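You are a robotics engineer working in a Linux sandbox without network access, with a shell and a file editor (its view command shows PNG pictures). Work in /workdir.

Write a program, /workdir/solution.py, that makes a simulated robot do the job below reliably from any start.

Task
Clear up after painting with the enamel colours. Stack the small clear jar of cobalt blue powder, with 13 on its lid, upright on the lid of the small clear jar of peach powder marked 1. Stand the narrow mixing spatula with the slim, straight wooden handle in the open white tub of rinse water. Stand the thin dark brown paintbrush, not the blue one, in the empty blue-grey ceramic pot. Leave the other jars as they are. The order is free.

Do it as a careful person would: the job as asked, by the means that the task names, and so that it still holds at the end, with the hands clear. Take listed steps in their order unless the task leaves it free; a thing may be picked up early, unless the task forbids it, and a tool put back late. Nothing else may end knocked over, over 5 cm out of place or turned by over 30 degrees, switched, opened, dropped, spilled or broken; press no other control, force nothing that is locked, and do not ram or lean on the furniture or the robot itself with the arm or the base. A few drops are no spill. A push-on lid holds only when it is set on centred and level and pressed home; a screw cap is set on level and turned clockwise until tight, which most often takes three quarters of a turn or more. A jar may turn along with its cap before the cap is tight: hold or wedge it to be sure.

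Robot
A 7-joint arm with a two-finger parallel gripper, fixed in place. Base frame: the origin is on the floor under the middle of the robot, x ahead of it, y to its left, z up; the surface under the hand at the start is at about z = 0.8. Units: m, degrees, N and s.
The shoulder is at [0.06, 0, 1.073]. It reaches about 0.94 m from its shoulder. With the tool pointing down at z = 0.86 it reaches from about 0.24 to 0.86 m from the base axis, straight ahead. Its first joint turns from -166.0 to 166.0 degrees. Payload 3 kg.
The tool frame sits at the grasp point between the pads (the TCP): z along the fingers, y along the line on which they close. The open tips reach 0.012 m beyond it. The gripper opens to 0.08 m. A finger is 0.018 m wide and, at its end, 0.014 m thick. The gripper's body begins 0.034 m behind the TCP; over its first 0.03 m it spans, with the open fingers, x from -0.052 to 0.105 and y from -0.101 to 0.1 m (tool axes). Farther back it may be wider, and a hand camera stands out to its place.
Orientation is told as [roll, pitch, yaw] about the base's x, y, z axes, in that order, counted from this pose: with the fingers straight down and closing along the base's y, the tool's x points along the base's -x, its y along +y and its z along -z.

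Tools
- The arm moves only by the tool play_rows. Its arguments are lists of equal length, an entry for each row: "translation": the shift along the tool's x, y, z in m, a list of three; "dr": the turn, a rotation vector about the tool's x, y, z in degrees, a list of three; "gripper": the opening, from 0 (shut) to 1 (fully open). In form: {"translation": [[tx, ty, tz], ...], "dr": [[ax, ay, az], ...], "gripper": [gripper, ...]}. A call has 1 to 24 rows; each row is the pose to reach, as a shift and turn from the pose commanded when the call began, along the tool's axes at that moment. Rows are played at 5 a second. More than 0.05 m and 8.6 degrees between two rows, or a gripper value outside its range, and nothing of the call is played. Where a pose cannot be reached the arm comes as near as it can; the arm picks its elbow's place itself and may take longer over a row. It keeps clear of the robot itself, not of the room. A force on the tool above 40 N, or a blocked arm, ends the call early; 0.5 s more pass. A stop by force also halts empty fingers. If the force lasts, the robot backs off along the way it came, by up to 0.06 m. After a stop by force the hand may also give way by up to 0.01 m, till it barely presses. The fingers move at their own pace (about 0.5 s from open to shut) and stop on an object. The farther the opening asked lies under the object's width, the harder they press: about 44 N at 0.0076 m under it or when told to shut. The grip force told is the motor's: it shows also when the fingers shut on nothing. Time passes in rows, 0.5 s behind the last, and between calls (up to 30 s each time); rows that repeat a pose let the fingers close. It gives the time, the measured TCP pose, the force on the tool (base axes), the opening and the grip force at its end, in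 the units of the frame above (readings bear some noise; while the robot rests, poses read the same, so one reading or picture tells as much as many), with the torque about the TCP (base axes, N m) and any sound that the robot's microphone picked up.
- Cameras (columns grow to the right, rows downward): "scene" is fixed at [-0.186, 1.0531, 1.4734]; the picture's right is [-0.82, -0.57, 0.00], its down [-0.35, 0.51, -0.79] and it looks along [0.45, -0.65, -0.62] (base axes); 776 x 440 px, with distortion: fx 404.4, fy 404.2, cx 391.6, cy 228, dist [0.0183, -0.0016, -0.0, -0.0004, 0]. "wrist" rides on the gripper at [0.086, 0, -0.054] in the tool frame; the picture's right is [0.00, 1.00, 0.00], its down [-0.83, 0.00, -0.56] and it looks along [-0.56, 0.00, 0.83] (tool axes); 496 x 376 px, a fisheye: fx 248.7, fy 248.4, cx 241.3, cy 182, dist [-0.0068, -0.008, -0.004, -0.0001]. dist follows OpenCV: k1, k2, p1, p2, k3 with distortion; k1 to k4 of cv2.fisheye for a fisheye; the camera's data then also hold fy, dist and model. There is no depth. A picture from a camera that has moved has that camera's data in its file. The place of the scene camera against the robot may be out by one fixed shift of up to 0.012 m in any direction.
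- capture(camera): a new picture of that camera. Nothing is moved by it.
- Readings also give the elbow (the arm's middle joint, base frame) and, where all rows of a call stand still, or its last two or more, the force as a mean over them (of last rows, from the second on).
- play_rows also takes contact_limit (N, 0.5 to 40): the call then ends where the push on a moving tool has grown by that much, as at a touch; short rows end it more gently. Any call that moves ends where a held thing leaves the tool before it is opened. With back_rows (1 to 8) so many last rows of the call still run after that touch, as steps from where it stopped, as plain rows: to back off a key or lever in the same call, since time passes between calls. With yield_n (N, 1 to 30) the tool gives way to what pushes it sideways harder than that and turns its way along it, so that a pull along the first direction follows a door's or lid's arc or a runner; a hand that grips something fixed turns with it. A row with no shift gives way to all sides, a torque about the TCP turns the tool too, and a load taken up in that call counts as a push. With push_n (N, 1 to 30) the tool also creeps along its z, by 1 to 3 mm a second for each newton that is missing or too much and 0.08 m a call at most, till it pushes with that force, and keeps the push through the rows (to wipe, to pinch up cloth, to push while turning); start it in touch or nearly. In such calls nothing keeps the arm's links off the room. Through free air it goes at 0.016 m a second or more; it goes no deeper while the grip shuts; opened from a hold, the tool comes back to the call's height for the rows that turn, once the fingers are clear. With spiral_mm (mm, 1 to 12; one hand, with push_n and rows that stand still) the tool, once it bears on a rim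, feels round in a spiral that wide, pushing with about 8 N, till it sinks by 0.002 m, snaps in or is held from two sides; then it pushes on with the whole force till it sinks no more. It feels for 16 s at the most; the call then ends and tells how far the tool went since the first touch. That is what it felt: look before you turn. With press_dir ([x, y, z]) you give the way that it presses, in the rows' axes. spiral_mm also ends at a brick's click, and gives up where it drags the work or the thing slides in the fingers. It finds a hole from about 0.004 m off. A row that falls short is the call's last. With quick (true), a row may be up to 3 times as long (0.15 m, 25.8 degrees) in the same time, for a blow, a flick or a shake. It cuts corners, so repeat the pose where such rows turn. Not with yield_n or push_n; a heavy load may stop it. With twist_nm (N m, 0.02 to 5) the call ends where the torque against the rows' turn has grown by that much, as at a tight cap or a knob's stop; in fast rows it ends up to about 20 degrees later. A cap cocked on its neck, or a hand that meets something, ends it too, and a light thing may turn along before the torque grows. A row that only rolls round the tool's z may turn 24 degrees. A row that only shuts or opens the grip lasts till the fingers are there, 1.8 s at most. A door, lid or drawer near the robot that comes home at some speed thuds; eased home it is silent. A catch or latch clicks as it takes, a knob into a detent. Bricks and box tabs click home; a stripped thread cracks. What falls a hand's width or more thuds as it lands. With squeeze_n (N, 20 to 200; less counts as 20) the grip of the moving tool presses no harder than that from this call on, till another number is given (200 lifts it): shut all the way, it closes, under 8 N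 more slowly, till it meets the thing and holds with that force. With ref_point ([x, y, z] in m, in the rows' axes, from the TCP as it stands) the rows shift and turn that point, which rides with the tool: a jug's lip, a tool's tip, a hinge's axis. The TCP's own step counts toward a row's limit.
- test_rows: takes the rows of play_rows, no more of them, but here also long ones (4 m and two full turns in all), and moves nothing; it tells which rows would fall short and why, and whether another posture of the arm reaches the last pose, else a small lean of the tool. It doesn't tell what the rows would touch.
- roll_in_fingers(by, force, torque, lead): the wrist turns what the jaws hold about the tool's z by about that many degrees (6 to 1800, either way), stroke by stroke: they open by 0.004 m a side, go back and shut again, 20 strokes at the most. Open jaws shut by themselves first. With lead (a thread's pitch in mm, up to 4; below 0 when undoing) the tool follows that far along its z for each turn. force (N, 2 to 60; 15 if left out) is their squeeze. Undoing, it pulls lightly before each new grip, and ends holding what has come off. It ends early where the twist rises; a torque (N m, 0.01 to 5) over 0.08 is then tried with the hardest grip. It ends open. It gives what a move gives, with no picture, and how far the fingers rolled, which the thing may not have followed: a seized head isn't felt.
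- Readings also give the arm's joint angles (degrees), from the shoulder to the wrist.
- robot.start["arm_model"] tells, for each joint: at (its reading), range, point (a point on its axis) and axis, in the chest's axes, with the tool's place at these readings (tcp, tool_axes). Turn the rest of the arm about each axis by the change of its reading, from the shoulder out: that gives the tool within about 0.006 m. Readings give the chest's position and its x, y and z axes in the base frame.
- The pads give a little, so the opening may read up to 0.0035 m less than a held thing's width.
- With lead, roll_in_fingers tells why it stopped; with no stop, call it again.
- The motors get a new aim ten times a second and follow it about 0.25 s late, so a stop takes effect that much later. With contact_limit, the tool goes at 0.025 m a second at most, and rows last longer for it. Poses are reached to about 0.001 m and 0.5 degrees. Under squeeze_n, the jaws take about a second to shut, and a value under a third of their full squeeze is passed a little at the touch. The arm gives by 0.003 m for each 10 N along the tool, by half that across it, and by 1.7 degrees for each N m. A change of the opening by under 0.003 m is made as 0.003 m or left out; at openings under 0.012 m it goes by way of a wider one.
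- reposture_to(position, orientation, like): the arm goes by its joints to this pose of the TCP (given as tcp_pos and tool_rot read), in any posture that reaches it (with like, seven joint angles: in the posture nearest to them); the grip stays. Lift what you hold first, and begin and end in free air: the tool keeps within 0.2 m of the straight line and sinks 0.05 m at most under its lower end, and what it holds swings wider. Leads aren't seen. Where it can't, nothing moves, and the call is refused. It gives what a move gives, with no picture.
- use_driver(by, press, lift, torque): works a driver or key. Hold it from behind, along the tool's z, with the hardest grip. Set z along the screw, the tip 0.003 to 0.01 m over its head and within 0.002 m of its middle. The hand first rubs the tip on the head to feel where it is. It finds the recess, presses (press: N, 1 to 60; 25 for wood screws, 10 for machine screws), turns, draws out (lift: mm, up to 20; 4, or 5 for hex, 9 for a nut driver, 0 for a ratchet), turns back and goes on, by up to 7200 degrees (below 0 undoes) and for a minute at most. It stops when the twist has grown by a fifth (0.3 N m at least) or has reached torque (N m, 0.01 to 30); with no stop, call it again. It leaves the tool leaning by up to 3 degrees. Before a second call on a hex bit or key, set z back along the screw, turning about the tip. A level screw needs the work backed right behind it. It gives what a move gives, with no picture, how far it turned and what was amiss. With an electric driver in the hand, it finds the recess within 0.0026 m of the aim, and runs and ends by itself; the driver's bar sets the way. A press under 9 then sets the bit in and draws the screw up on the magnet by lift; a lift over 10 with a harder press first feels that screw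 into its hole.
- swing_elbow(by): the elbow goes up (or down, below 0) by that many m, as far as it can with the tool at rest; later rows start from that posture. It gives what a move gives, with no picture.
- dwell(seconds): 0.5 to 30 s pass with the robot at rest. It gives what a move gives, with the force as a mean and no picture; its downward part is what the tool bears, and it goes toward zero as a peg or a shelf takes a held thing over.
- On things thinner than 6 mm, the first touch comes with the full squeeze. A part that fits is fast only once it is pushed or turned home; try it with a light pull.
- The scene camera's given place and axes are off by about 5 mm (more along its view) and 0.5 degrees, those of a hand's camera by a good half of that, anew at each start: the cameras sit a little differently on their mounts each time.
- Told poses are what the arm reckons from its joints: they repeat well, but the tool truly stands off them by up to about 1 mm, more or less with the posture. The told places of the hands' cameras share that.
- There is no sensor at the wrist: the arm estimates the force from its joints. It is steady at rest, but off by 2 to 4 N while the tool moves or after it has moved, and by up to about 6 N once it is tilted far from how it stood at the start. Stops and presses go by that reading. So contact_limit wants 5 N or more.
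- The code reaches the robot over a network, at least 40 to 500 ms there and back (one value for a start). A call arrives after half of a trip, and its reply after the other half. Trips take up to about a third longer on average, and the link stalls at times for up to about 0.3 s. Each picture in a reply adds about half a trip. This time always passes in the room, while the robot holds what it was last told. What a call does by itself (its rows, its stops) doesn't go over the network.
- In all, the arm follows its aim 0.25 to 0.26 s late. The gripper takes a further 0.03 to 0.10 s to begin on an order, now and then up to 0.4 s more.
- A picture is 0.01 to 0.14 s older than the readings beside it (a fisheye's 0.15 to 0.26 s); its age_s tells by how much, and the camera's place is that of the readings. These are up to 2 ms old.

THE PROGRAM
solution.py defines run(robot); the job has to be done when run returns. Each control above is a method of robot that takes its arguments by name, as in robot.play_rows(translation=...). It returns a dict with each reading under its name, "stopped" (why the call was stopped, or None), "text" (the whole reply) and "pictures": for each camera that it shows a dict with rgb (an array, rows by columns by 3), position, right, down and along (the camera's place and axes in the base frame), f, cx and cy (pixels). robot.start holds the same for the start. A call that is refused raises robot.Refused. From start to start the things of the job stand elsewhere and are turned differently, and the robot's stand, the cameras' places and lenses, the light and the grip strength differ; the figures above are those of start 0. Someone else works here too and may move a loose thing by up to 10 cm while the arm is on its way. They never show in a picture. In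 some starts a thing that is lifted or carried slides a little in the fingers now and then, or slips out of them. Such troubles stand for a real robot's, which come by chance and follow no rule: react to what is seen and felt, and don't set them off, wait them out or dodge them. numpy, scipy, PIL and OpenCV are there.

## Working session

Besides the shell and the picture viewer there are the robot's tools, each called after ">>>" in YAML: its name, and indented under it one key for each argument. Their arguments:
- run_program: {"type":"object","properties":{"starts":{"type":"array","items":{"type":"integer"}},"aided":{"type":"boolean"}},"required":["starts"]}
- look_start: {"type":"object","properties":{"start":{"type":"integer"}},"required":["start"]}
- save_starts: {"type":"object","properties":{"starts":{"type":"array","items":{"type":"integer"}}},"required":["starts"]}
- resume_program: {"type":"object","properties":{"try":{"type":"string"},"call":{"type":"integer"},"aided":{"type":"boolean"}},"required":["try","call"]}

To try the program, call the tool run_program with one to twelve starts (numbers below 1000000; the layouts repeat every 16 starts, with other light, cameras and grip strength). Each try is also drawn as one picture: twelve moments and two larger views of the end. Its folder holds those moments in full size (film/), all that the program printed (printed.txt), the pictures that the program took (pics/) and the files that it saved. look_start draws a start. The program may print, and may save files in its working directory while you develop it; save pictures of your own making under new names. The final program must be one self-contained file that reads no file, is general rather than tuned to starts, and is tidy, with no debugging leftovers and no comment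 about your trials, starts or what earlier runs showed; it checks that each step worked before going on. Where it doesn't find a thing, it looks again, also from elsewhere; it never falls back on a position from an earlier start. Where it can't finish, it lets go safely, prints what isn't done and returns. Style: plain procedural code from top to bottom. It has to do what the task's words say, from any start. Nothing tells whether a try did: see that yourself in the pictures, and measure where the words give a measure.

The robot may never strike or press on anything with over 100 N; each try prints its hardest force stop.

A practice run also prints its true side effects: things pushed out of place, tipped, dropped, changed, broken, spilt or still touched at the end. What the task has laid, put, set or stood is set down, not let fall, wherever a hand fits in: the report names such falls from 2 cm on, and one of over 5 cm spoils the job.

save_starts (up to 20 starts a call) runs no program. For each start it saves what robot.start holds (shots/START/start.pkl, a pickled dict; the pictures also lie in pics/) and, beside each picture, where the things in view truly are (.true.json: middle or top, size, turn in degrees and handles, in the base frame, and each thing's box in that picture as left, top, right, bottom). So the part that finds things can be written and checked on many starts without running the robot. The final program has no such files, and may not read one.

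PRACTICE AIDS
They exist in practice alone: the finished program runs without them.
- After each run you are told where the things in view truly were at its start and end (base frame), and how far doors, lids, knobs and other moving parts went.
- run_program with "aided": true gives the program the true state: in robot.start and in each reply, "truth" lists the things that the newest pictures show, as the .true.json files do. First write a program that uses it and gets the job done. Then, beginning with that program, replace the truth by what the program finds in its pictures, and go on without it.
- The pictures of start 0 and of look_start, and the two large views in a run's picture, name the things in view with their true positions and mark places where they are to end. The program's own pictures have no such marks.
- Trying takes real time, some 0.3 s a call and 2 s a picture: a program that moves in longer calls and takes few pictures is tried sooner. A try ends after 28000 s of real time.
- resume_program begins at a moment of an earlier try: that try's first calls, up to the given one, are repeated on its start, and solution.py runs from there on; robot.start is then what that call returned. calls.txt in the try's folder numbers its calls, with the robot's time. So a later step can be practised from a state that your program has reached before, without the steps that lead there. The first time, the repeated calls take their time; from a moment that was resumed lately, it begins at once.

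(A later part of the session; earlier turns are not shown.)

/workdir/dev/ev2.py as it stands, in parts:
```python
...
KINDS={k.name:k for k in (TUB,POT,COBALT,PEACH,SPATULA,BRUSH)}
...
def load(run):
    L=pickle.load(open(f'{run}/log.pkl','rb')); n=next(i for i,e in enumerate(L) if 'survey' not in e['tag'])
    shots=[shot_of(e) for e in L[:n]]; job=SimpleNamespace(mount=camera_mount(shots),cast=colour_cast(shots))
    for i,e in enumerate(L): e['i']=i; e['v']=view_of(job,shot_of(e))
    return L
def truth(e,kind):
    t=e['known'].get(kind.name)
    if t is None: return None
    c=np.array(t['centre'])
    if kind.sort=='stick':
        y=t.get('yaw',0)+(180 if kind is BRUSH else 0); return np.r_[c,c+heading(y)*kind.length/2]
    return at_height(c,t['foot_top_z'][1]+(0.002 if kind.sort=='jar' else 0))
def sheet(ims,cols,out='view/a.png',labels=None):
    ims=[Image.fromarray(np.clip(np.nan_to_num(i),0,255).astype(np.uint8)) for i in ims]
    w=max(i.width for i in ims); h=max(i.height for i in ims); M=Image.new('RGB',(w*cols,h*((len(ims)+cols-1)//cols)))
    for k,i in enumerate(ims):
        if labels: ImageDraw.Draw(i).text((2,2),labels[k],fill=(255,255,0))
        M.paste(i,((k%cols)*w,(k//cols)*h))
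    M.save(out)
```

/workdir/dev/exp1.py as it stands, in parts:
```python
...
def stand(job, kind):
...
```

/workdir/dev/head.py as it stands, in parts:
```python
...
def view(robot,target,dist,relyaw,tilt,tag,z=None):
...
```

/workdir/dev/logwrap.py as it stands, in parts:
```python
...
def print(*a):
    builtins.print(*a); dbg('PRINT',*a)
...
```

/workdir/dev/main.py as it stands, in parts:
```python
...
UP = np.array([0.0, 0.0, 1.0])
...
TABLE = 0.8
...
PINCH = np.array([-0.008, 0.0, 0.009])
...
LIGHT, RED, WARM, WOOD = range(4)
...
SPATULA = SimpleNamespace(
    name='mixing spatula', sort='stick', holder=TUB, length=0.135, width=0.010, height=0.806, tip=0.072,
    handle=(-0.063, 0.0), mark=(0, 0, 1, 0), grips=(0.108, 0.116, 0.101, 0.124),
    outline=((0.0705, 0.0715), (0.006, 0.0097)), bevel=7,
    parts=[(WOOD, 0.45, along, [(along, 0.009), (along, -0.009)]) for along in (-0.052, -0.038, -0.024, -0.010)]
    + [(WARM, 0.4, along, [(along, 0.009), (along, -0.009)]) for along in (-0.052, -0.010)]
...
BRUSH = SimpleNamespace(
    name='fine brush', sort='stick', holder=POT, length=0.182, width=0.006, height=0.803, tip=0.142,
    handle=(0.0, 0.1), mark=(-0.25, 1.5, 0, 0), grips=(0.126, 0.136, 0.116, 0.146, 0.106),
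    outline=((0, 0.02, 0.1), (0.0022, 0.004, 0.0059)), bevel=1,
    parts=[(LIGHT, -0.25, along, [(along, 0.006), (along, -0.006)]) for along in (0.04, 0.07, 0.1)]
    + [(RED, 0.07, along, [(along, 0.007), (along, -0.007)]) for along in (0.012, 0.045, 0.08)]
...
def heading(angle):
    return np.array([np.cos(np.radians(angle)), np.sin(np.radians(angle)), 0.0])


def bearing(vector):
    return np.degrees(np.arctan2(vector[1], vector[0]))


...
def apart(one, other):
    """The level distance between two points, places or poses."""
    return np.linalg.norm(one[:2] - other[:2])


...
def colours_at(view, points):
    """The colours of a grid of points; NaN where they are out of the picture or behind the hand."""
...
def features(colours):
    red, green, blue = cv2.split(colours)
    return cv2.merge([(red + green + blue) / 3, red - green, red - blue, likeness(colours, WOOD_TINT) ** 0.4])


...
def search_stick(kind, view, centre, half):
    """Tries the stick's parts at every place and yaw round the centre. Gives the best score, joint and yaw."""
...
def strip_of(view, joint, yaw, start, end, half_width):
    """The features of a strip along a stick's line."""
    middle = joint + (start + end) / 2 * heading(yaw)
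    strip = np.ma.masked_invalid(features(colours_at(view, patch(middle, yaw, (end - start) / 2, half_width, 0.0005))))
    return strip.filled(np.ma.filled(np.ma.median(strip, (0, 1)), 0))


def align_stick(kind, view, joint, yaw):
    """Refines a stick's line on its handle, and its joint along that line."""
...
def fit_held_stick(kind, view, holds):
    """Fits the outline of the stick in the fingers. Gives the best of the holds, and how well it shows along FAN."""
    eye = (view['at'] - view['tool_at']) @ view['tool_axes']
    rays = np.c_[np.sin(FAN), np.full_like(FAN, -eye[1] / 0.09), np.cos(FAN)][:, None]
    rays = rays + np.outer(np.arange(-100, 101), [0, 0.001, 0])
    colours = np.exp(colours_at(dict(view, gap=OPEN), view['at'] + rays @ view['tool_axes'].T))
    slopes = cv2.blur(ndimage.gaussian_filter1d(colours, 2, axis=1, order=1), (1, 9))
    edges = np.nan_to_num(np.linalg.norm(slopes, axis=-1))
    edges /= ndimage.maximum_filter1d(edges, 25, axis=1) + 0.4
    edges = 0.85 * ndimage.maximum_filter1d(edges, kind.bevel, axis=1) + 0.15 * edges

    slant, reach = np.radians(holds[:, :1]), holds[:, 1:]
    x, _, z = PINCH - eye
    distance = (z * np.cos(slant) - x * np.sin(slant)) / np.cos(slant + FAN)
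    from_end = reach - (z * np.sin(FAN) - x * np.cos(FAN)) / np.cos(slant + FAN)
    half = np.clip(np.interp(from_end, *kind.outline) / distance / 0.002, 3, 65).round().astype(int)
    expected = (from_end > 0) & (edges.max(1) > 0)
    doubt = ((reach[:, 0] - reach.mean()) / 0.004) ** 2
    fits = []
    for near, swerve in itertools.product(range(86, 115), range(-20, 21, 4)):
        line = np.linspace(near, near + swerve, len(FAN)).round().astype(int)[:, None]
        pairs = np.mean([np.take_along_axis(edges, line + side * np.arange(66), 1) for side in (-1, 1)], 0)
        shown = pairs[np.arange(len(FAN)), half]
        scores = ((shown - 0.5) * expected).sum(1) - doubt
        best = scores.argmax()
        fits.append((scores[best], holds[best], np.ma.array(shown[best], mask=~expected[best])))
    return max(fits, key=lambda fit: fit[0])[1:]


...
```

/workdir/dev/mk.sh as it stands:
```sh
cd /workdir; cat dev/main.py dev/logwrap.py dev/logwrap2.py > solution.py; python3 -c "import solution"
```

View /workdir/view/a.png

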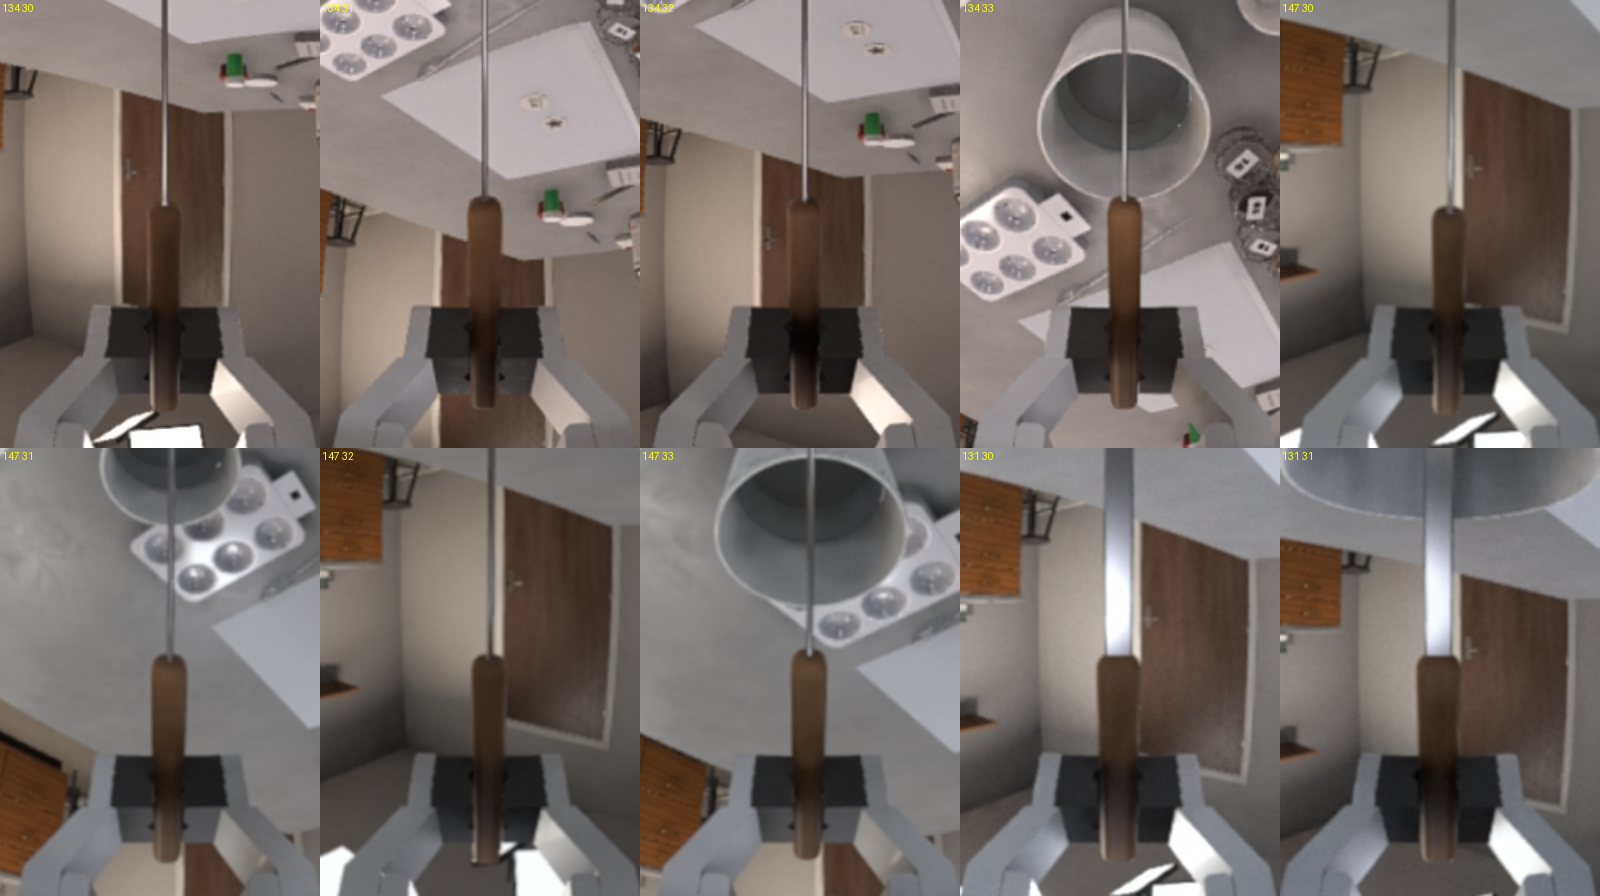

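```bash
cd /workdir && python3 - <<'E'
s=open('dev/main.py').read()
def rep(a,b):
    global s
    assert s.count(a)==1,a
    s=s.replace(a,b)
rep("""    outline=((0.0705, 0.0715), (0.006, 0.0097)), bevel=7,""","""    steps=(0.0705, 0.0715), outlines=[(0.006, 0.0097), (0.0012, 0.0078)], bevel=7,""")
rep("""    outline=((0, 0.02, 0.1), (0.0022, 0.004, 0.0059)), bevel=1,""","""    steps=(0, 0.02, 0.1), outlines=[(0.0022, 0.004, 0.0059)], bevel=1,""")
rep("""    half = np.clip(np.interp(from_end, *kind.outline) / distance""","""    outline = min(kind.outlines, key=lambda widths: abs(widths[-1] - view['gap'] - 0.0006))
    half = np.clip(np.interp(from_end, kind.steps, outline) / distance""")
open('dev/main.py','w').write(s)
E
cat > dev/t13.py <<'E'
import sys; sys.path.insert(0,'dev')
from ev2 import *
for run,reach in (('runs/024_start134',0.1133),('runs/024_start147',0.1139),('runs/024_start131',0.1127)):
    L=load(run)
    for i,e in enumerate(L):
        if 'insert_stick' in e['tag'] and 'sight' not in e['tag'] and e['state']['finger_gap']>0.0055:
            holds = np.array(list(itertools.product(range(5, 76), reach + np.linspace(-0.012, 0.012, 17))))
            h,sh=fit_held_stick(SPATULA,e['v'],holds); t=e['known']['mixing spatula']; v=e['v']
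            c=v['tool_axes'].T@(np.array(t['centre'])-v['tool_at'])
            print(run[-3:],i,h.round(4),'q %.2f'%sh.mean(),'centre',np.round(c*1000,1),'slant from centre %.0f'%np.degrees(np.arctan2(c[2]-PINCH[2],c[0]-PINCH[0])))
E
python3 dev/t13.py; for d in runs/01[3-6]* runs/02[14]*; do awk '/HOLD/{n++} /DIP|insert_stick \[/{if(n>0)printf "%d ",n; n=0}' $d/log.txt; done; echo
```

```text
134 30 [12.      0.1118] q 0.91 centre [34.7  0.5 22.3] slant from centre 17
134 31 [20.      0.1133] q 0.88 centre [34.9  0.2 24. ] slant from centre 19
134 32 [18.      0.1118] q 0.87 centre [35.3  0.4 23.5] slant from centre 18
134 33 [22.      0.1148] q 0.81 centre [34.8 -0.1 23. ] slant from centre 18
147 30 [11.      0.1124] q 0.87 centre [34.2  1.  19.3] slant from centre 14
147 31 [11.      0.1139] q 0.84 centre [34.9  0.2 19.1] slant from centre 13
147 32 [7.     0.1139] q 0.92 centre [34.1 -0.  19.7] slant from centre 14
147 33 [11.      0.1124] q 0.85 centre [35.4  0.2 19.3] slant from centre 13
131 30 [18.      0.1112] q 0.89 centre [35.5 -0.5 19.9] slant from centre 14
131 31 [23.      0.1112] q 0.86 centre [34.9 -0.1 19.4] slant from centre 14
2 1 1 2 1 1 1 1 2 2 2 2 2 2 2 2 2 2 2 2 2 2 2 2 2 2 2 2 2 2 3 2 1 1 1 1 1 1 2 1 1 1 1 1 1 1 2 1 2 1 2 1 1 1 1 1 1 1 1 1 1 1 2 1 1 1 1 1 1 1 1 1 1 1 1 1 1 1 1 1 1 1 1 1 2 1 1 1 1 1 1 2 1 2 1 1 2 3 1 1 2 1 1 2 1 3 2 1 2 
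```

```bash
cd /workdir && cat > dev/mkstand.py <<'E'
import sys; sys.path.insert(0,'dev')
from ev2 import *
out=[]
for run in sorted(glob.glob('runs/01[3-6]_*')+glob.glob('runs/02[14]_*')):
    try: L=load(run)
    except Exception as ex: print(run,ex); continue
    es=[e for e in L if 'stick_stands' in e['tag']]
    for k in range(0,len(es)-2,3):
        g=es[k:k+3]; v=g[0]['v']
        def off(kind):
            t=truth(g[0],kind.holder); r=(t-v['at'])@v['axes']; return np.hypot(*r[:2])/abs(r[2])
        kind=min((SPATULA,BRUSH),key=off); t=g[-1]['known'][kind.name]
        finds=[f[2] for e in L[:g[0]['i']] for f in e.get('finds',[]) if f[0]==kind.holder.name and f[2] is not None]
        out.append(dict(run=run,i=g[0]['i'],kind=kind.name,top=finds[-1],t=t,views=[{k:x for k,x in e['v'].items() if k!='log'} for e in g],cast=np.median((np.log(v['rgb']+8.0)-v['log']).reshape(-1,3),0)))
pickle.dump(out,open('dev/stand.pkl','wb')); print(len(out))
E
python3 dev/mkstand.py
```

```text
198
```

```bash
cd /workdir && cat > dev/t14.py <<'E'
import sys; sys.path.insert(0,'dev')
from ev2 import *
D=pickle.load(open('dev/stand.pkl','rb'))
def ev2_(kind, view, top, mode):
    leanings = itertools.product(range(0, 360, 4), np.arange(0.15, 0.8, 0.15), range(-60, 61, 15))
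    ways = np.array([[top + (kind.holder.lip - kind.width / 2) * heading(side), UP + lean * heading(side + swerve)]
                     for side, lean, swerve in leanings])
    line = ways[:, :1] + np.linspace(-0.008, 0.02, 8)[:, None] * ways[:, 1:]
    flank = np.cross(line - view['at'], ways[:, 1:])
    flank *= 1.2 * kind.width / np.linalg.norm(flank, axis=-1, keepdims=True)
    middle, left, right = [features(colours_at(view, line + side * flank)) @ kind.mark for side in (0, 1, -1)]
    c=np.nan_to_num(middle - np.maximum(left, right))
    return np.percentile(c, 25, axis=1), c.min(1), np.percentile(c[:,4:],25,axis=1)
R={}
for d in D:
    kind=KINDS[d['kind']]; vs=[dict(v,log=(np.log(v['rgb']+8.0)-d['cast']).astype(np.float32)) for v in d['views']]
    E=np.array([ev2_(kind,v,d['top'],0) for v in vs])
    t=d['t']; ok=t['foot_top_z'][0]<0.81 and t['foot_top_z'][1]>0.9
    r=[np.median(E[:,k],0).max() for k in range(3)]+[E[:,k].min(0).max() for k in range(3)]
    R.setdefault((kind.name,ok),[]).append(r)
    if not ok: print(d['run'],d['i'],kind.name,t['foot_top_z'],np.round(r,2))
for k,v in R.items(): print(k,len(v),'min',np.min(v,0).round(2),'p5',np.percentile(v,5,0).round(2),'med',np.median(v,0).round(2))
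ims=[];lab=[]
for d in D:
    if d['run'].startswith('runs/024') and d['kind']=='mixing spatula' and d['run'][-3:] in('134','147','131') and d['i']<40:
        ims+=[v['rgb'] for v in d['views']]; lab+=[d['run'][-3:]]*3
sheet(ims,3,labels=lab)
E
python3 dev/t14.py
```

```text
runs/015_start74 49 fine brush [0.798, 0.808] [0.18 0.09 0.16 0.04 0.01 0.11]
runs/021_start130 29 mixing spatula [0.8, 0.808] [ 0.   -0.01  0.01 -0.01 -0.02  0.  ]
runs/021_start131 29 mixing spatula [0.818, 0.832] [ 0.   -0.01  0.02 -0.01 -0.02 -0.  ]
runs/021_start134 22 mixing spatula [0.8, 0.808] [-0.   -0.01  0.02 -0.01 -0.03  0.  ]
runs/021_start135 22 mixing spatula [0.8, 0.808] [-0.   -0.02  0.01 -0.01 -0.02  0.  ]
runs/021_start139 22 mixing spatula [0.8, 0.808] [-0.01 -0.02  0.01 -0.01 -0.04 -0.  ]
runs/021_start139 67 fine brush [0.798, 0.808] [ 0.13  0.1   0.15 -0.   -0.04  0.02]
runs/021_start141 29 mixing spatula [0.8, 0.839] [ 0.   -0.01  0.02 -0.01 -0.03  0.01]
runs/024_start134 34 mixing spatula [0.884, 0.898] [0.63 0.61 0.62 0.6  0.56 0.6 ]
runs/024_start134 61 mixing spatula [0.884, 0.898] [0.62 0.61 0.61 0.6  0.58 0.59]
runs/024_start147 34 mixing spatula [0.882, 0.897] [0.62 0.59 0.61 0.6  0.58 0.59]
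runs/024_start147 62 mixing spatula [0.882, 0.897] [0.62 0.6  0.61 0.61 0.6  0.6 ]
('mixing spatula', True) 90 min [0.56 0.54 0.55 0.53 0.5  0.52] p5 [0.57 0.55 0.56 0.53 0.52 0.53] med [0.59 0.58 0.59 0.58 0.56 0.58]
('fine brush', True) 96 min [0.52 0.45 0.5  0.39 0.32 0.42] p5 [0.55 0.49 0.56 0.5  0.39 0.5 ] med [0.62 0.57 0.64 0.57 0.5  0.59]
('fine brush', False) 2 min [ 0.13  0.09  0.15 -0.   -0.04  0.02] p5 [ 0.14  0.09  0.15 -0.   -0.04  0.02] med [ 0.15  0.09  0.16  0.02 -0.02  0.06]
('mixing spatula', False) 10 min [-0.01 -0.02  0.01 -0.01 -0.04 -0.  ] p5 [-0.01 -0.02  0.01 -0.01 -0.04 -0.  ] med [ 0.   -0.01  0.02 -0.01 -0.02  0.01]
```

View /workdir/view/a.png

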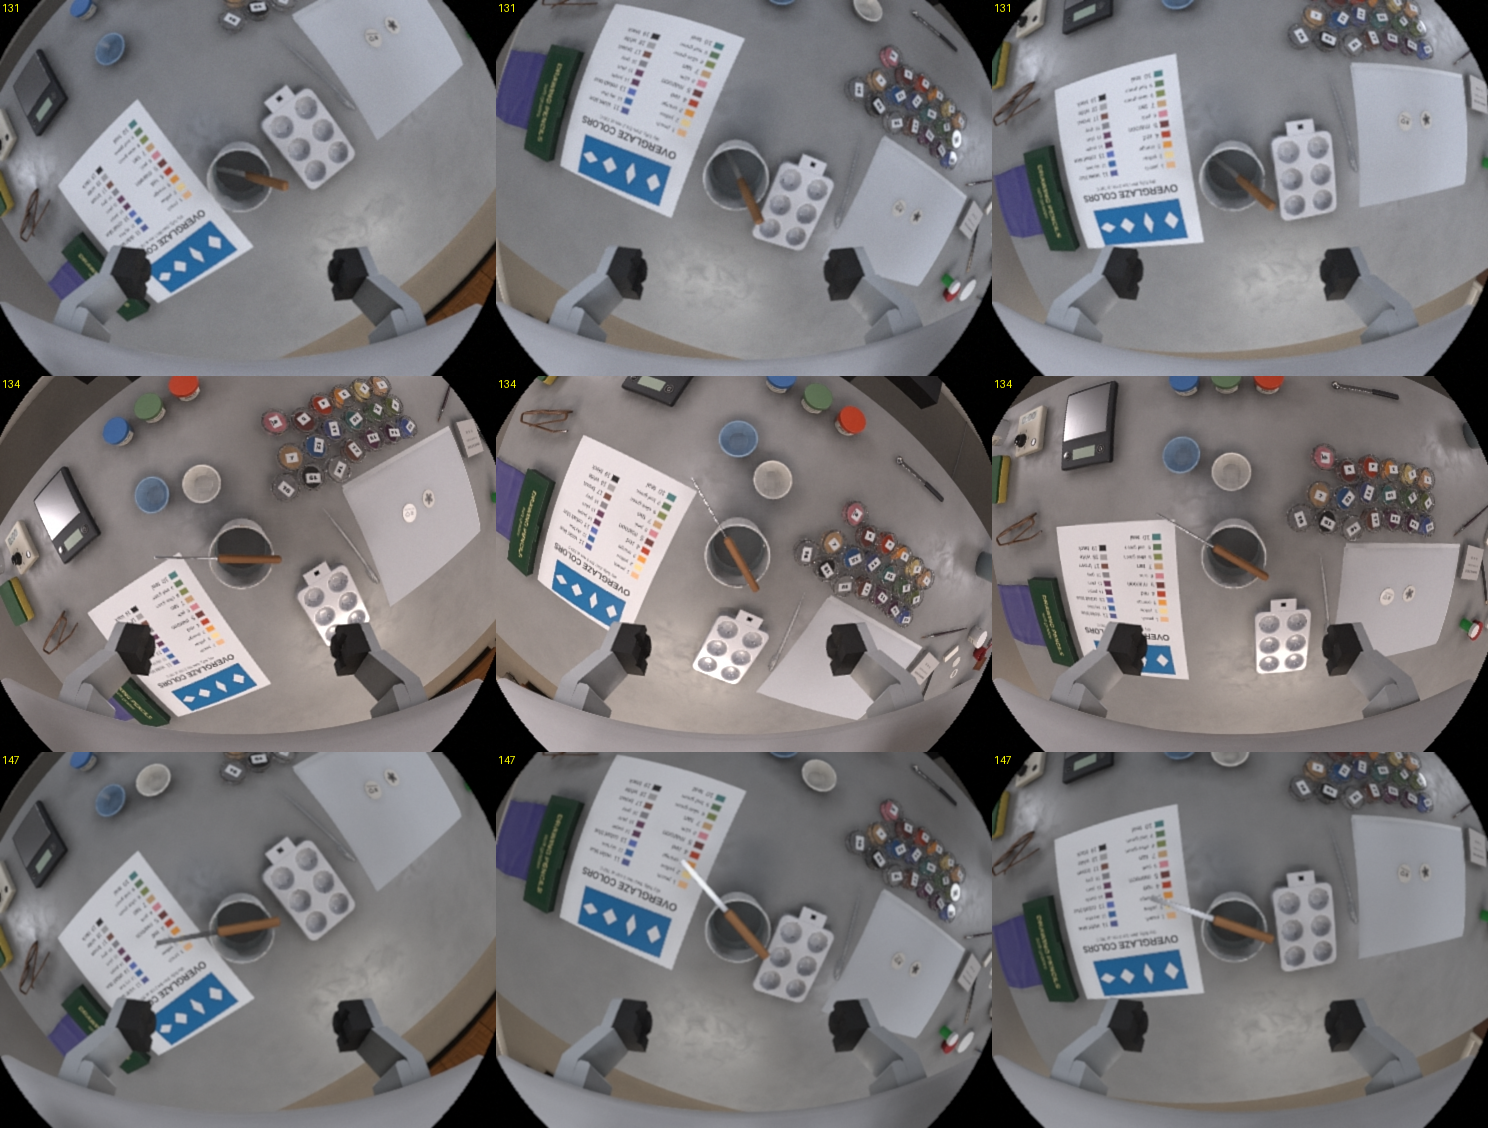

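```bash
cd /workdir && cat > dev/t15.py <<'E'
import sys; sys.path.insert(0,'dev')
from ev2 import *
D=pickle.load(open('dev/stand.pkl','rb'))
R={}
for d in D:
    kind=KINDS[d['kind']]; vs=[dict(v,log=(np.log(v['rgb']+8.0)-d['cast']).astype(np.float32)) for v in d['views']]
    k=SimpleNamespace(**{**vars(kind),'height':d['top'][2]+kind.height-TABLE})
    t=d['t']; ok=t['foot_top_z'][0]<0.81 and t['foot_top_z'][1]>0.9
    r=[search_stick(k,v,d['top'],0.06)[0] for v in vs]
    R.setdefault((kind.name,ok),[]).append(sorted(r))
    if not ok or max(r)>0.55: print(d['run'],d['i'],kind.name,t['foot_top_z'],np.round(r,2))
for k,v in R.items(): print(k,len(v),'max',np.max(v,0).round(2),'med',np.median(v,0).round(2))
E
python3 dev/t15.py
```

```text
runs/013_start53 26 mixing spatula [0.8, 0.916] [0.78 0.89 0.85]
runs/013_start53 50 mixing spatula [0.8, 0.916] [0.78 0.89 0.85]
runs/013_start54 25 mixing spatula [0.8, 0.916] [0.76 0.88 0.84]
runs/013_start54 50 mixing spatula [0.8, 0.916] [0.74 0.88 0.83]
runs/013_start62 25 mixing spatula [0.8, 0.916] [0.77 0.9  0.89]
runs/013_start62 49 mixing spatula [0.8, 0.916] [0.77 0.9  0.89]
runs/013_start63 25 mixing spatula [0.8, 0.916] [0.74 0.87 0.84]
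runs/013_start63 49 mixing spatula [0.8, 0.916] [0.74 0.87 0.84]
runs/014_start64 36 mixing spatula [0.8, 0.916] [0.65 0.87 0.78]
runs/014_start64 73 mixing spatula [0.8, 0.916] [0.67 0.86 0.78]
runs/014_start65 41 mixing spatula [0.8, 0.916] [0.65 0.86 0.77]
runs/014_start65 80 mixing spatula [0.8, 0.916] [0.65 0.86 0.76]
runs/014_start66 36 mixing spatula [0.8, 0.916] [0.79 0.9  0.89]
runs/014_start66 75 mixing spatula [0.8, 0.916] [0.8 0.9 0.9]
runs/014_start67 34 mixing spatula [0.8, 0.916] [0.69 0.87 0.81]
runs/014_start67 71 mixing spatula [0.8, 0.916] [0.69 0.87 0.8 ]
runs/014_start68 34 mixing spatula [0.8, 0.916] [0.71 0.91 0.83]
runs/014_start68 71 mixing spatula [0.8, 0.916] [0.7  0.91 0.84]
runs/014_start69 36 mixing spatula [0.8, 0.916] [0.71 0.87 0.79]
runs/014_start69 76 mixing spatula [0.8, 0.916] [0.71 0.86 0.79]
runs/015_start70 25 mixing spatula [0.8, 0.916] [0.76 0.88 0.85]
runs/015_start70 49 mixing spatula [0.8, 0.916] [0.76 0.88 0.85]
runs/015_start71 25 mixing spatula [0.8, 0.916] [0.74 0.87 0.84]
runs/015_start71 49 mixing spatula [0.8, 0.916] [0.75 0.87 0.84]
runs/015_start72 32 mixing spatula [0.8, 0.916] [0.76 0.88 0.85]
runs/015_start72 56 mixing spatula [0.8, 0.916] [0.76 0.89 0.85]
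runs/015_start73 55 mixing spatula [0.8, 0.916] [0.77 0.88 0.85]
runs/015_start73 79 mixing spatula [0.8, 0.916] [0.77 0.88 0.85]
runs/015_start74 25 mixing spatula [0.8, 0.916] [0.75 0.89 0.83]
runs/015_start74 49 fine brush [0.798, 0.808] [0.36 0.28 0.32]
runs/015_start74 65 mixing spatula [0.8, 0.916] [0.75 0.88 0.84]
runs/015_start75 32 mixing spatula [0.8, 0.916] [0.74 0.87 0.84]
runs/015_start75 56 mixing spatula [0.8, 0.916] [0.76 0.89 0.83]
runs/015_start76 33 mixing spatula [0.8, 0.916] [0.75 0.89 0.83]
runs/015_start76 57 mixing spatula [0.8, 0.916] [0.74 0.88 0.84]
runs/015_start77 27 mixing spatula [0.8, 0.916] [0.78 0.88 0.85]
runs/015_start77 51 mixing spatula [0.8, 0.916] [0.78 0.87 0.86]
runs/015_start78 33 mixing spatula [0.8, 0.916] [0.76 0.89 0.89]
runs/015_start78 64 mixing spatula [0.8, 0.916] [0.76 0.89 0.89]
runs/015_start79 32 mixing spatula [0.8, 0.916] [0.75 0.89 0.85]
runs/015_start79 56 mixing spatula [0.8, 0.916] [0.75 0.89 0.85]
runs/015_start80 25 mixing spatula [0.8, 0.916] [0.75 0.89 0.85]
runs/015_start80 49 mixing spatula [0.8, 0.916] [0.76 0.89 0.84]
runs/015_start81 32 mixing spatula [0.8, 0.916] [0.76 0.88 0.84]
runs/015_start81 56 mixing spatula [0.8, 0.916] [0.75 0.88 0.84]
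runs/016_start106 32 mixing spatula [0.8, 0.916] [0.76 0.88 0.83]
runs/016_start106 56 mixing spatula [0.8, 0.916] [0.75 0.88 0.83]
runs/016_start122 25 mixing spatula [0.8, 0.916] [0.76 0.89 0.85]
runs/016_start122 49 mixing spatula [0.8, 0.916] [0.76 0.89 0.85]
runs/016_start82 26 mixing spatula [0.8, 0.916] [0.87 0.88 0.89]
runs/016_start82 50 mixing spatula [0.8, 0.916] [0.87 0.87 0.9 ]
runs/016_start83 25 mixing spatula [0.8, 0.916] [0.73 0.86 0.83]
runs/016_start83 49 mixing spatula [0.8, 0.916] [0.75 0.86 0.84]
runs/016_start84 32 mixing spatula [0.8, 0.916] [0.74 0.9  0.86]
runs/016_start84 56 mixing spatula [0.8, 0.916] [0.75 0.89 0.86]
runs/016_start85 25 mixing spatula [0.8, 0.916] [0.77 0.89 0.84]
runs/016_start85 49 mixing spatula [0.8, 0.916] [0.75 0.88 0.83]
runs/016_start86 25 mixing spatula [0.8, 0.916] [0.78 0.89 0.85]
runs/016_start86 49 mixing spatula [0.8, 0.916] [0.77 0.88 0.86]
runs/016_start87 25 mixing spatula [0.8, 0.916] [0.77 0.87 0.83]
runs/016_start87 49 mixing spatula [0.8, 0.916] [0.77 0.88 0.84]
runs/016_start88 32 mixing spatula [0.8, 0.916] [0.77 0.89 0.87]
runs/016_start88 56 mixing spatula [0.8, 0.916] [0.78 0.89 0.86]
runs/016_start89 25 mixing spatula [0.8, 0.916] [0.78 0.89 0.86]
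runs/016_start89 49 mixing spatula [0.8, 0.916] [0.77 0.89 0.86]
runs/016_start90 25 mixing spatula [0.8, 0.916] [0.74 0.87 0.83]
runs/016_start90 56 mixing spatula [0.8, 0.916] [0.74 0.87 0.84]
runs/016_start91 25 mixing spatula [0.8, 0.916] [0.74 0.88 0.85]
runs/016_start91 49 mixing spatula [0.8, 0.916] [0.74 0.88 0.84]
runs/021_start130 29 mixing spatula [0.8, 0.808] [0.27 0.13 0.21]
runs/021_start130 42 mixing spatula [0.8, 0.916] [0.86 0.89 0.9 ]
runs/021_start130 122 mixing spatula [0.8, 0.916] [0.85 0.89 0.9 ]
runs/021_start131 29 mixing spatula [0.818, 0.832] [0.25 0.19 0.25]
runs/021_start134 22 mixing spatula [0.8, 0.808] [0.2  0.13 0.1 ]
runs/021_start134 37 mixing spatula [0.8, 0.916] [0.78 0.89 0.86]
runs/021_start134 113 mixing spatula [0.8, 0.916] [0.76 0.89 0.84]
runs/021_start135 22 mixing spatula [0.8, 0.808] [0.2  0.11 0.11]
runs/021_start135 35 mixing spatula [0.8, 0.916] [0.75 0.87 0.83]
runs/021_start135 113 mixing spatula [0.8, 0.916] [0.73 0.86 0.82]
runs/021_start139 22 mixing spatula [0.8, 0.808] [0.68 0.71 0.63]
runs/021_start139 35 mixing spatula [0.8, 0.916] [0.76 0.88 0.85]
runs/021_start139 67 fine brush [0.798, 0.808] [0.59 0.14 0.57]
runs/021_start139 83 mixing spatula [0.8, 0.916] [0.76 0.87 0.84]
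runs/021_start141 29 mixing spatula [0.8, 0.839] [0.26 0.23 0.26]
runs/021_start141 43 mixing spatula [0.8, 0.916] [0.79 0.89 0.86]
runs/021_start141 119 mixing spatula [0.8, 0.916] [0.79 0.9  0.86]
runs/024_start130 33 mixing spatula [0.8, 0.916] [0.86 0.88 0.9 ]
runs/024_start130 62 mixing spatula [0.8, 0.916] [0.86 0.88 0.9 ]
runs/024_start131 32 mixing spatula [0.8, 0.916] [0.73 0.87 0.83]
runs/024_start131 62 mixing spatula [0.8, 0.916] [0.73 0.86 0.83]
runs/024_start134 34 mixing spatula [0.884, 0.898] [0.92 0.92 0.92]
runs/024_start134 61 mixing spatula [0.884, 0.898] [0.92 0.92 0.92]
runs/024_start135 32 mixing spatula [0.8, 0.916] [0.75 0.88 0.83]
runs/024_start135 67 mixing spatula [0.8, 0.916] [0.75 0.87 0.83]
runs/024_start139 53 mixing spatula [0.8, 0.916] [0.76 0.88 0.84]
runs/024_start139 80 mixing spatula [0.8, 0.916] [0.76 0.88 0.84]
runs/024_start141 40 mixing spatula [0.801, 0.919] [0.79 0.91 0.89]
runs/024_start141 67 mixing spatula [0.801, 0.919] [0.79 0.9  0.87]
runs/024_start147 34 mixing spatula [0.882, 0.897] [0.92 0.93 0.92]
runs/024_start147 62 mixing spatula [0.882, 0.897] [0.92 0.93 0.92]
runs/024_start152 32 mixing spatula [0.8, 0.916] [0.75 0.88 0.86]
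runs/024_start152 106 mixing spatula [0.8, 0.916] [0.74 0.87 0.84]
('mixing spatula', True) 90 max [0.87 0.9  0.91] med [0.76 0.84 0.88]
('fine brush', True) 96 max [0.4  0.43 0.46] med [0.35 0.39 0.42]
('fine brush', False) 2 max [0.28 0.57 0.59] med [0.21 0.44 0.48]
('mixing spatula', False) 10 max [0.92 0.92 0.93] med [0.43 0.47 0.49]
```

```bash
cd /workdir && cat > dev/t15.py <<'E'
import sys; sys.path.insert(0,'dev')
from ev2 import *
D=pickle.load(open('dev/stand.pkl','rb'))
R={}
for d in D:
    kind=KINDS[d['kind']]
    if kind is BRUSH: continue
    vs=[dict(v,log=(np.log(v['rgb']+8.0)-d['cast']).astype(np.float32)) for v in d['views']]
    k=SimpleNamespace(**{**vars(kind),'height':d['top'][2]+kind.height-TABLE})
    t=d['t']; ok=t['foot_top_z'][0]<0.81 and t['foot_top_z'][1]>0.9
    r=[]
    for v in vs:
        s,j,y=search_stick(k,v,d['top'],0.06); j,y=align_stick(k,v,j,y); j2,y2=align_stick(k,v,j+k.handle[0]*heading(y),y+180)
        w=strip_of(v,j,y,-0.058,-0.005,0.0035)[...,WOOD]
        r.append((np.percentile(w,20),np.percentile(w,10),apart(j,j2)*10))
    r=np.sort(r,0).T.ravel()
    R.setdefault((kind.name,ok),[]).append(r)
    if not ok: print(d['run'],d['i'],t['foot_top_z'],np.round(r,2))
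for k,v in R.items(): print(k,len(v),'max',np.max(v,0).round(2),'med',np.median(v,0).round(2))
E
python3 dev/t15.py
```

```text
runs/021_start130 29 [0.8, 0.808] [0.   0.   0.   0.   0.   0.   0.6  0.67 0.67]
runs/021_start131 29 [0.818, 0.832] [0.   0.   0.   0.   0.   0.   0.48 0.69 0.73]
runs/021_start134 22 [0.8, 0.808] [0.   0.   0.   0.   0.   0.   0.59 0.66 0.74]
runs/021_start135 22 [0.8, 0.808] [0.   0.   0.   0.   0.   0.   0.59 0.64 0.67]
runs/021_start139 22 [0.8, 0.808] [0.   0.   0.   0.   0.   0.   0.48 0.49 0.49]
runs/021_start141 29 [0.8, 0.839] [0.   0.   0.   0.   0.   0.   0.66 0.69 0.69]
runs/024_start134 34 [0.884, 0.898] [0.69 0.79 0.81 0.6  0.62 0.72 0.64 0.65 0.65]
runs/024_start134 61 [0.884, 0.898] [0.65 0.77 0.82 0.62 0.65 0.68 0.64 0.65 0.65]
runs/024_start147 34 [0.882, 0.897] [0.78 0.91 0.93 0.75 0.89 0.9  0.64 0.64 0.64]
runs/024_start147 62 [0.882, 0.897] [0.76 0.9  0.93 0.72 0.87 0.91 0.64 0.64 0.65]
('mixing spatula', True) 90 max [0.69 0.88 0.9  0.14 0.75 0.78 0.54 0.64 0.71] med [0.   0.63 0.77 0.   0.   0.45 0.48 0.53 0.56]
('mixing spatula', False) 10 max [0.78 0.91 0.93 0.75 0.89 0.91 0.66 0.69 0.74] med [0.   0.   0.   0.   0.   0.   0.62 0.65 0.66]
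```

```bash
cd /workdir && cat > dev/t16.py <<'E'
import sys; sys.path.insert(0,'dev')
from ev2 import *
R=[]
for run in sorted(glob.glob('runs/01[3-6]_*')+glob.glob('runs/02[14]_*')):
    L=load(run)
    for e in L:
        for n,g,p in e.get('finds',[]):
            if n!=SPATULA.name or p is None: continue
            t=truth(e,SPATULA)
            if t is None or apart(p,t)>0.03: continue
            y=bearing(p[3:]-p[:3]); j=p[3:]-SPATULA.tip*heading(y)
            w=strip_of(e['v'],j,y,-0.058,-0.005,0.0035)[...,WOOD]; w2=strip_of(e['v'],j,y,-0.058,-0.005,0.0025)[...,WOOD]
            R.append((np.percentile(w,20),np.percentile(w,10),np.percentile(w2,10),np.percentile(w2,5)))
            if R[-1][1]<0.55: print(run,e['i'],np.round(R[-1],2),e['tag'][-30:])
print(len(R),np.min(R,0).round(2),np.percentile(R,5,0).round(2))
E
python3 dev/t16.py
```

```text
runs/024_start134 25 [0.75 0.52 0.85 0.8 ] e:639/close_in:609/look_at:585
runs/024_start139 35 [0.61 0.52 0.5  0.44] /take_stick:696/look_again:653
runs/024_start139 42 [0.61 0.52 0.51 0.44] /take_stick:696/look_again:653
runs/024_start147 25 [0.69 0.42 0.88 0.82] e:639/close_in:609/look_at:585
runs/024_start147 26 [0.79 0.52 0.95 0.89] /take_stick:691/look_again:653
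runs/024_start147 28 [0.87 0.52 0.9  0.87] /take_stick:696/look_again:653
321 [0.61 0.42 0.5  0.44] [0.73 0.66 0.7  0.65]
```

```bash
cd /workdir && python3 - <<'E'
import pickle,numpy as np
L=pickle.load(open('runs/024_start131/log.pkl','rb'))
last=None
for i,e in enumerate(L):
    for t in e['truth'] or []:
        if 'white' in t['name'] and ('dish' in t['name'] or 'palette' in t['name']):
            s=(t['name'],t['centre'],t.get('yaw'),t.get('tilt'))
            if s!=last: print(i,e['tag'][-40:],s)
            last=s
E
grep -n -A32 "fault drop mixing" runs/024_start131/log.txt | grep -v -E "ring|score" | cut -c1-170; grep -E "MOVED|>> (take_stick|plan_stick|look_again)|!!|fault" runs/024_start139/log.txt | cut -c1-170 | head -50
```

```text
3 survey:593 ('white mixing dish', [0.5, -0.06, 0.81], -90.0, 0)
120:PRINT fault drop mixing spatula [ 6.2200e-01 -2.7000e-02  9.9800e-01  4.5852e+01  1.7330e+00]
121- 120.0 play_ stand_stick:789/take_stick:984/_drop:970 p[ 0.6223 -0.0264 0.9978] r[ 0 2 46.] g0.0173/0 f[-0 1 1.] q[ 16  8 -18 120  2 54 -50.]
122-   !! None ['heard: thud']
123-      MOVED mixing spatula [0.588, -0.062, 0.971] -134.0 -> [0.587, -0.065, 0.804] -133.0 0
124- 121.0 play_ stand_stick:789/take_stick:984/_drop:970 p[ 0.6222 -0.0264 0.9978] r[ 0 2 46.] g0.0173/0 f[-0 1 1.] q[ 16  8 -18 120  2 54 -50.]
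125- 122.3 play_ stand_stick:789/take_stick:984/_drop:970 p[ 0.6222 -0.0264 0.9978] r[ 0 2 46.] g0.0000/16 f[-0 1 1.] q[ 16  8 -18 120  2 54 -50.]
126- 123.3 play_ stand_stick:789/take_stick:984/_drop:970 p[ 0.6222 -0.0264 0.9978] r[ 0 2 46.] g0.0000/15 f[-0 1 1.] q[ 16  8 -18 120  2 54 -50.]
127-    >> take_stick ['mixing spatula'] None
128- 124.7 play_ p[ 0.6222 -0.0264 0.9978] r[ 0 2 46.] g0.0799/0 f[-0 1 1.] q[ 16  8 -18 120  2 54 -50.]
129-    >> stick_stands ['mixing spatula'] False
130- 128.2 play_ stand_stick:787/locate:639/close_in:609/look_at:584/travel:547 p[ 0.7379 -0.0876 1.0012] r[ 0 20 -36.] g0.0799/0 f[ 2 0 -1.] q[ 6 44 -25 65 24 93 18.]
131-   pic 22 stand_stick:787/locate:639/close_in:609/look_at:585
133-      FIND rinse water tub [ 0.73   -0.0815  0.888 ] err [1.  0.5 0. ]
134- 131.0 play_ stand_stick:787/locate:639/close_in:609/look_at:584/travel:547 p[ 0.7422 -0.0764 1.0012] r[-0 20 23.] g0.0799/0 f[0 1 1.] q[ 10 44 -23 64  5 91 -33.]
135-   pic 23 stand_stick:787/locate:639/close_in:609/look_at:585
137-      FIND rinse water tub [ 0.73   -0.0815  0.888 ] err [1.  0.5 0. ]
138-    >> locate ['rinse water tub'] [ 0.73   -0.0815  0.888 ]
139- 133.7 play_ stand_stick:787/locate:639/close_in:609/look_at:584/travel:547 p[ 0.6249 -0.0282 0.9579] r[ 0 20 -33.] g0.0799/0 f[-0 1 2.] q[ 20 23 -28 106 19 74 16.]
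140-   pic 24 stand_stick:787/locate:639/close_in:609/look_at:585
142-      FIND mixing spatula [ 0.5855 -0.0662  0.806   0.5397 -0.1158  0.806 ] err [-1.5 -1.2  2.  -1.3 -1.4  2. ]
143- 137.0 play_ stand_stick:787/locate:639/close_in:609/look_at:584/travel:547 p[ 0.5883 -0.0644 0.9579] r[ 0 20 23.] g0.0799/0 f[-0 1 0.] q[ 19 16 -24 114 -3 69 -27.]
144-   pic 25 stand_stick:787/locate:639/close_in:609/look_at:585
146-      FIND mixing spatula [ 0.5855 -0.0673  0.806   0.5397 -0.1169  0.806 ] err [-1.5 -2.3  2.  -1.2 -2.5  2. ]
147-    >> locate ['mixing spatula'] [ 0.5855 -0.0667  0.806   0.5397 -0.1163  0.806 ]
148-    >> plan_stick_grip ['mixing spatula'] (array([ 0.61297769, -0.03697359,  0.815     , 15.27361308, 15.        ]), np.float64(0.0337471257420052))
149- 139.1 play_ stand_stick:789/take_stick:979/take_stick:691/travel:547 p[ 0.613 -0.037  0.9399] r[ 0 15 15.] g0.0799/0 f[1 0 1.] q[ 19 19 -23 113  3 64 -21.]
150-   pic 26 stand_stick:789/take_stick:979/take_stick:691/look_again:653
152-      FIND mixing spatula [ 0.5856 -0.0668  0.806   0.5398 -0.1164  0.806 ] err [-1.4 -1.8  2.  -1.2 -2.   2. ]
    >> plan_stick_grip ['mixing spatula'] (array([  0.29959869,   0.42439106,   0.815     , 125.33565512,
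    >> look_again ['mixing spatula'] True
    >> plan_stick_grip ['mixing spatula'] (array([  0.30047024,   0.42466577,   0.815     , 133.41781185,
      MOVED mixing spatula [0.343, 0.392, 0.804] -39.0 -> [0.269, 0.452, 0.804] -39.0 0
    >> look_again ['mixing spatula'] False
    >> take_stick ['mixing spatula'] None
    >> plan_stick_grip ['mixing spatula'] (array([  0.22568061,   0.48535573,   0.815     , 133.07665831,
    >> look_again ['mixing spatula'] True
    >> plan_stick_grip ['mixing spatula'] (array([  0.23303887,   0.48104619,   0.815     , 141.00890751,
    >> look_again ['mixing spatula'] True
    >> plan_stick_grip ['mixing spatula'] (array([  0.23328183,   0.48110561,   0.815     , 141.0179418 ,
   !! stopped in row 12: the force on the tool changed by as much as was asked; the commanded pose now lies on the row's line, as far along as the tool got ["stopped in r
PRINT fault drop mixing spatula [  0.304   0.47    0.986 130.549  10.089]
   !! None ['heard: thud']
      MOVED mixing spatula [0.333, 0.437, 0.97] -50.0 -> [0.335, 0.44, 0.804] -31.0 180
    >> take_stick ['mixing spatula'] None
    >> plan_stick_grip ['mixing spatula'] (array([  0.28600314,   0.46550773,   0.815     , 133.54024029,
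    >> look_again ['mixing spatula'] True
    >> plan_stick_grip ['mixing spatula'] (array([  0.30173198,   0.456536  ,   0.815     , 157.49817539,
    >> look_again ['mixing spatula'] True
    >> plan_stick_grip ['mixing spatula'] (array([  0.29533992,   0.46115543,   0.815     , 157.55020983,
   !! stopped in row 17: the force on the tool changed by as much as was asked; the commanded pose now lies on the row's line, as far along as the tool got ["stopped in r
    >> take_stick ['mixing spatula'] None
    >> plan_stick_grip ['mixing spatula'] (array([  0.28695472,   0.46439503,   0.815     , 133.62975421,
    >> look_again ['mixing spatula'] True
    >> plan_stick_grip ['mixing spatula'] (array([  0.28788939,   0.46538173,   0.815     , 149.48096486,
    >> look_again ['mixing spatula'] True
    >> plan_stick_grip ['mixing spatula'] (array([  0.29472917,   0.46131327,   0.815     , 141.57638904,
   !! stopped in row 17: the force on the tool changed by as much as was asked; the commanded pose now lies on the row's line, as far along as the tool got ["stopped in r
    >> take_stick ['mixing spatula'] None
    >> plan_stick_grip ['mixing spatula'] (array([  0.28769991,   0.4660856 ,   0.815     , 165.50692717,
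    >> look_again ['mixing spatula'] True
    >> plan_stick_grip ['mixing spatula'] (array([  0.28807904,   0.46550433,   0.815     , 141.4744948 ,
    >> look_again ['mixing spatula'] True
    >> plan_stick_grip ['mixing spatula'] (array([  0.28773687,   0.46516684,   0.815     , 141.53894294,
   !! stopped in row 12: the force on the tool changed by as much as was asked; the commanded pose now lies on the row's line, as far along as the tool got ["stopped in r
    >> take_stick ['mixing spatula'] [14.8     0.1297]
    >> look_again ['rinse water tub'] True
   !! stopped in row 11: the force on the tool changed by as much as was asked; the commanded pose now lies on the row's line, as far along as the tool got ["stopped in r
      MOVED mixing spatula [0.5, 0.507, 0.867] -70.0 -> [0.499, 0.513, 0.858] -71.0 124
    >> look_again ['cobalt blue powder jar'] True
PRINT fault drop jar [ 0.215  0.655  0.844 94.     0.   ]
      MOVED cobalt blue powder jar [0.215, 0.653, 0.837] -45.0 -> [0.215, 0.652, 0.829] -45.0 0
    >> look_again ['cobalt blue powder jar'] True
    >> look_again ['peach powder jar'] True
   !! stopped in row 13: the force on the tool changed by as much as was asked; the commanded pose now lies on the row's line, as far along as the tool got ["stopped in r
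    >> plan_stick_grip ['fine brush'] (array([  0.13782342,   0.78029745,   0.815     , -17.76006622,
    >> look_again ['fine brush'] True
    >> plan_stick_grip ['fine brush'] (array([  0.13780773,   0.78212491,   0.815     , -17.75887734,
    >> look_again ['fine brush'] True
```

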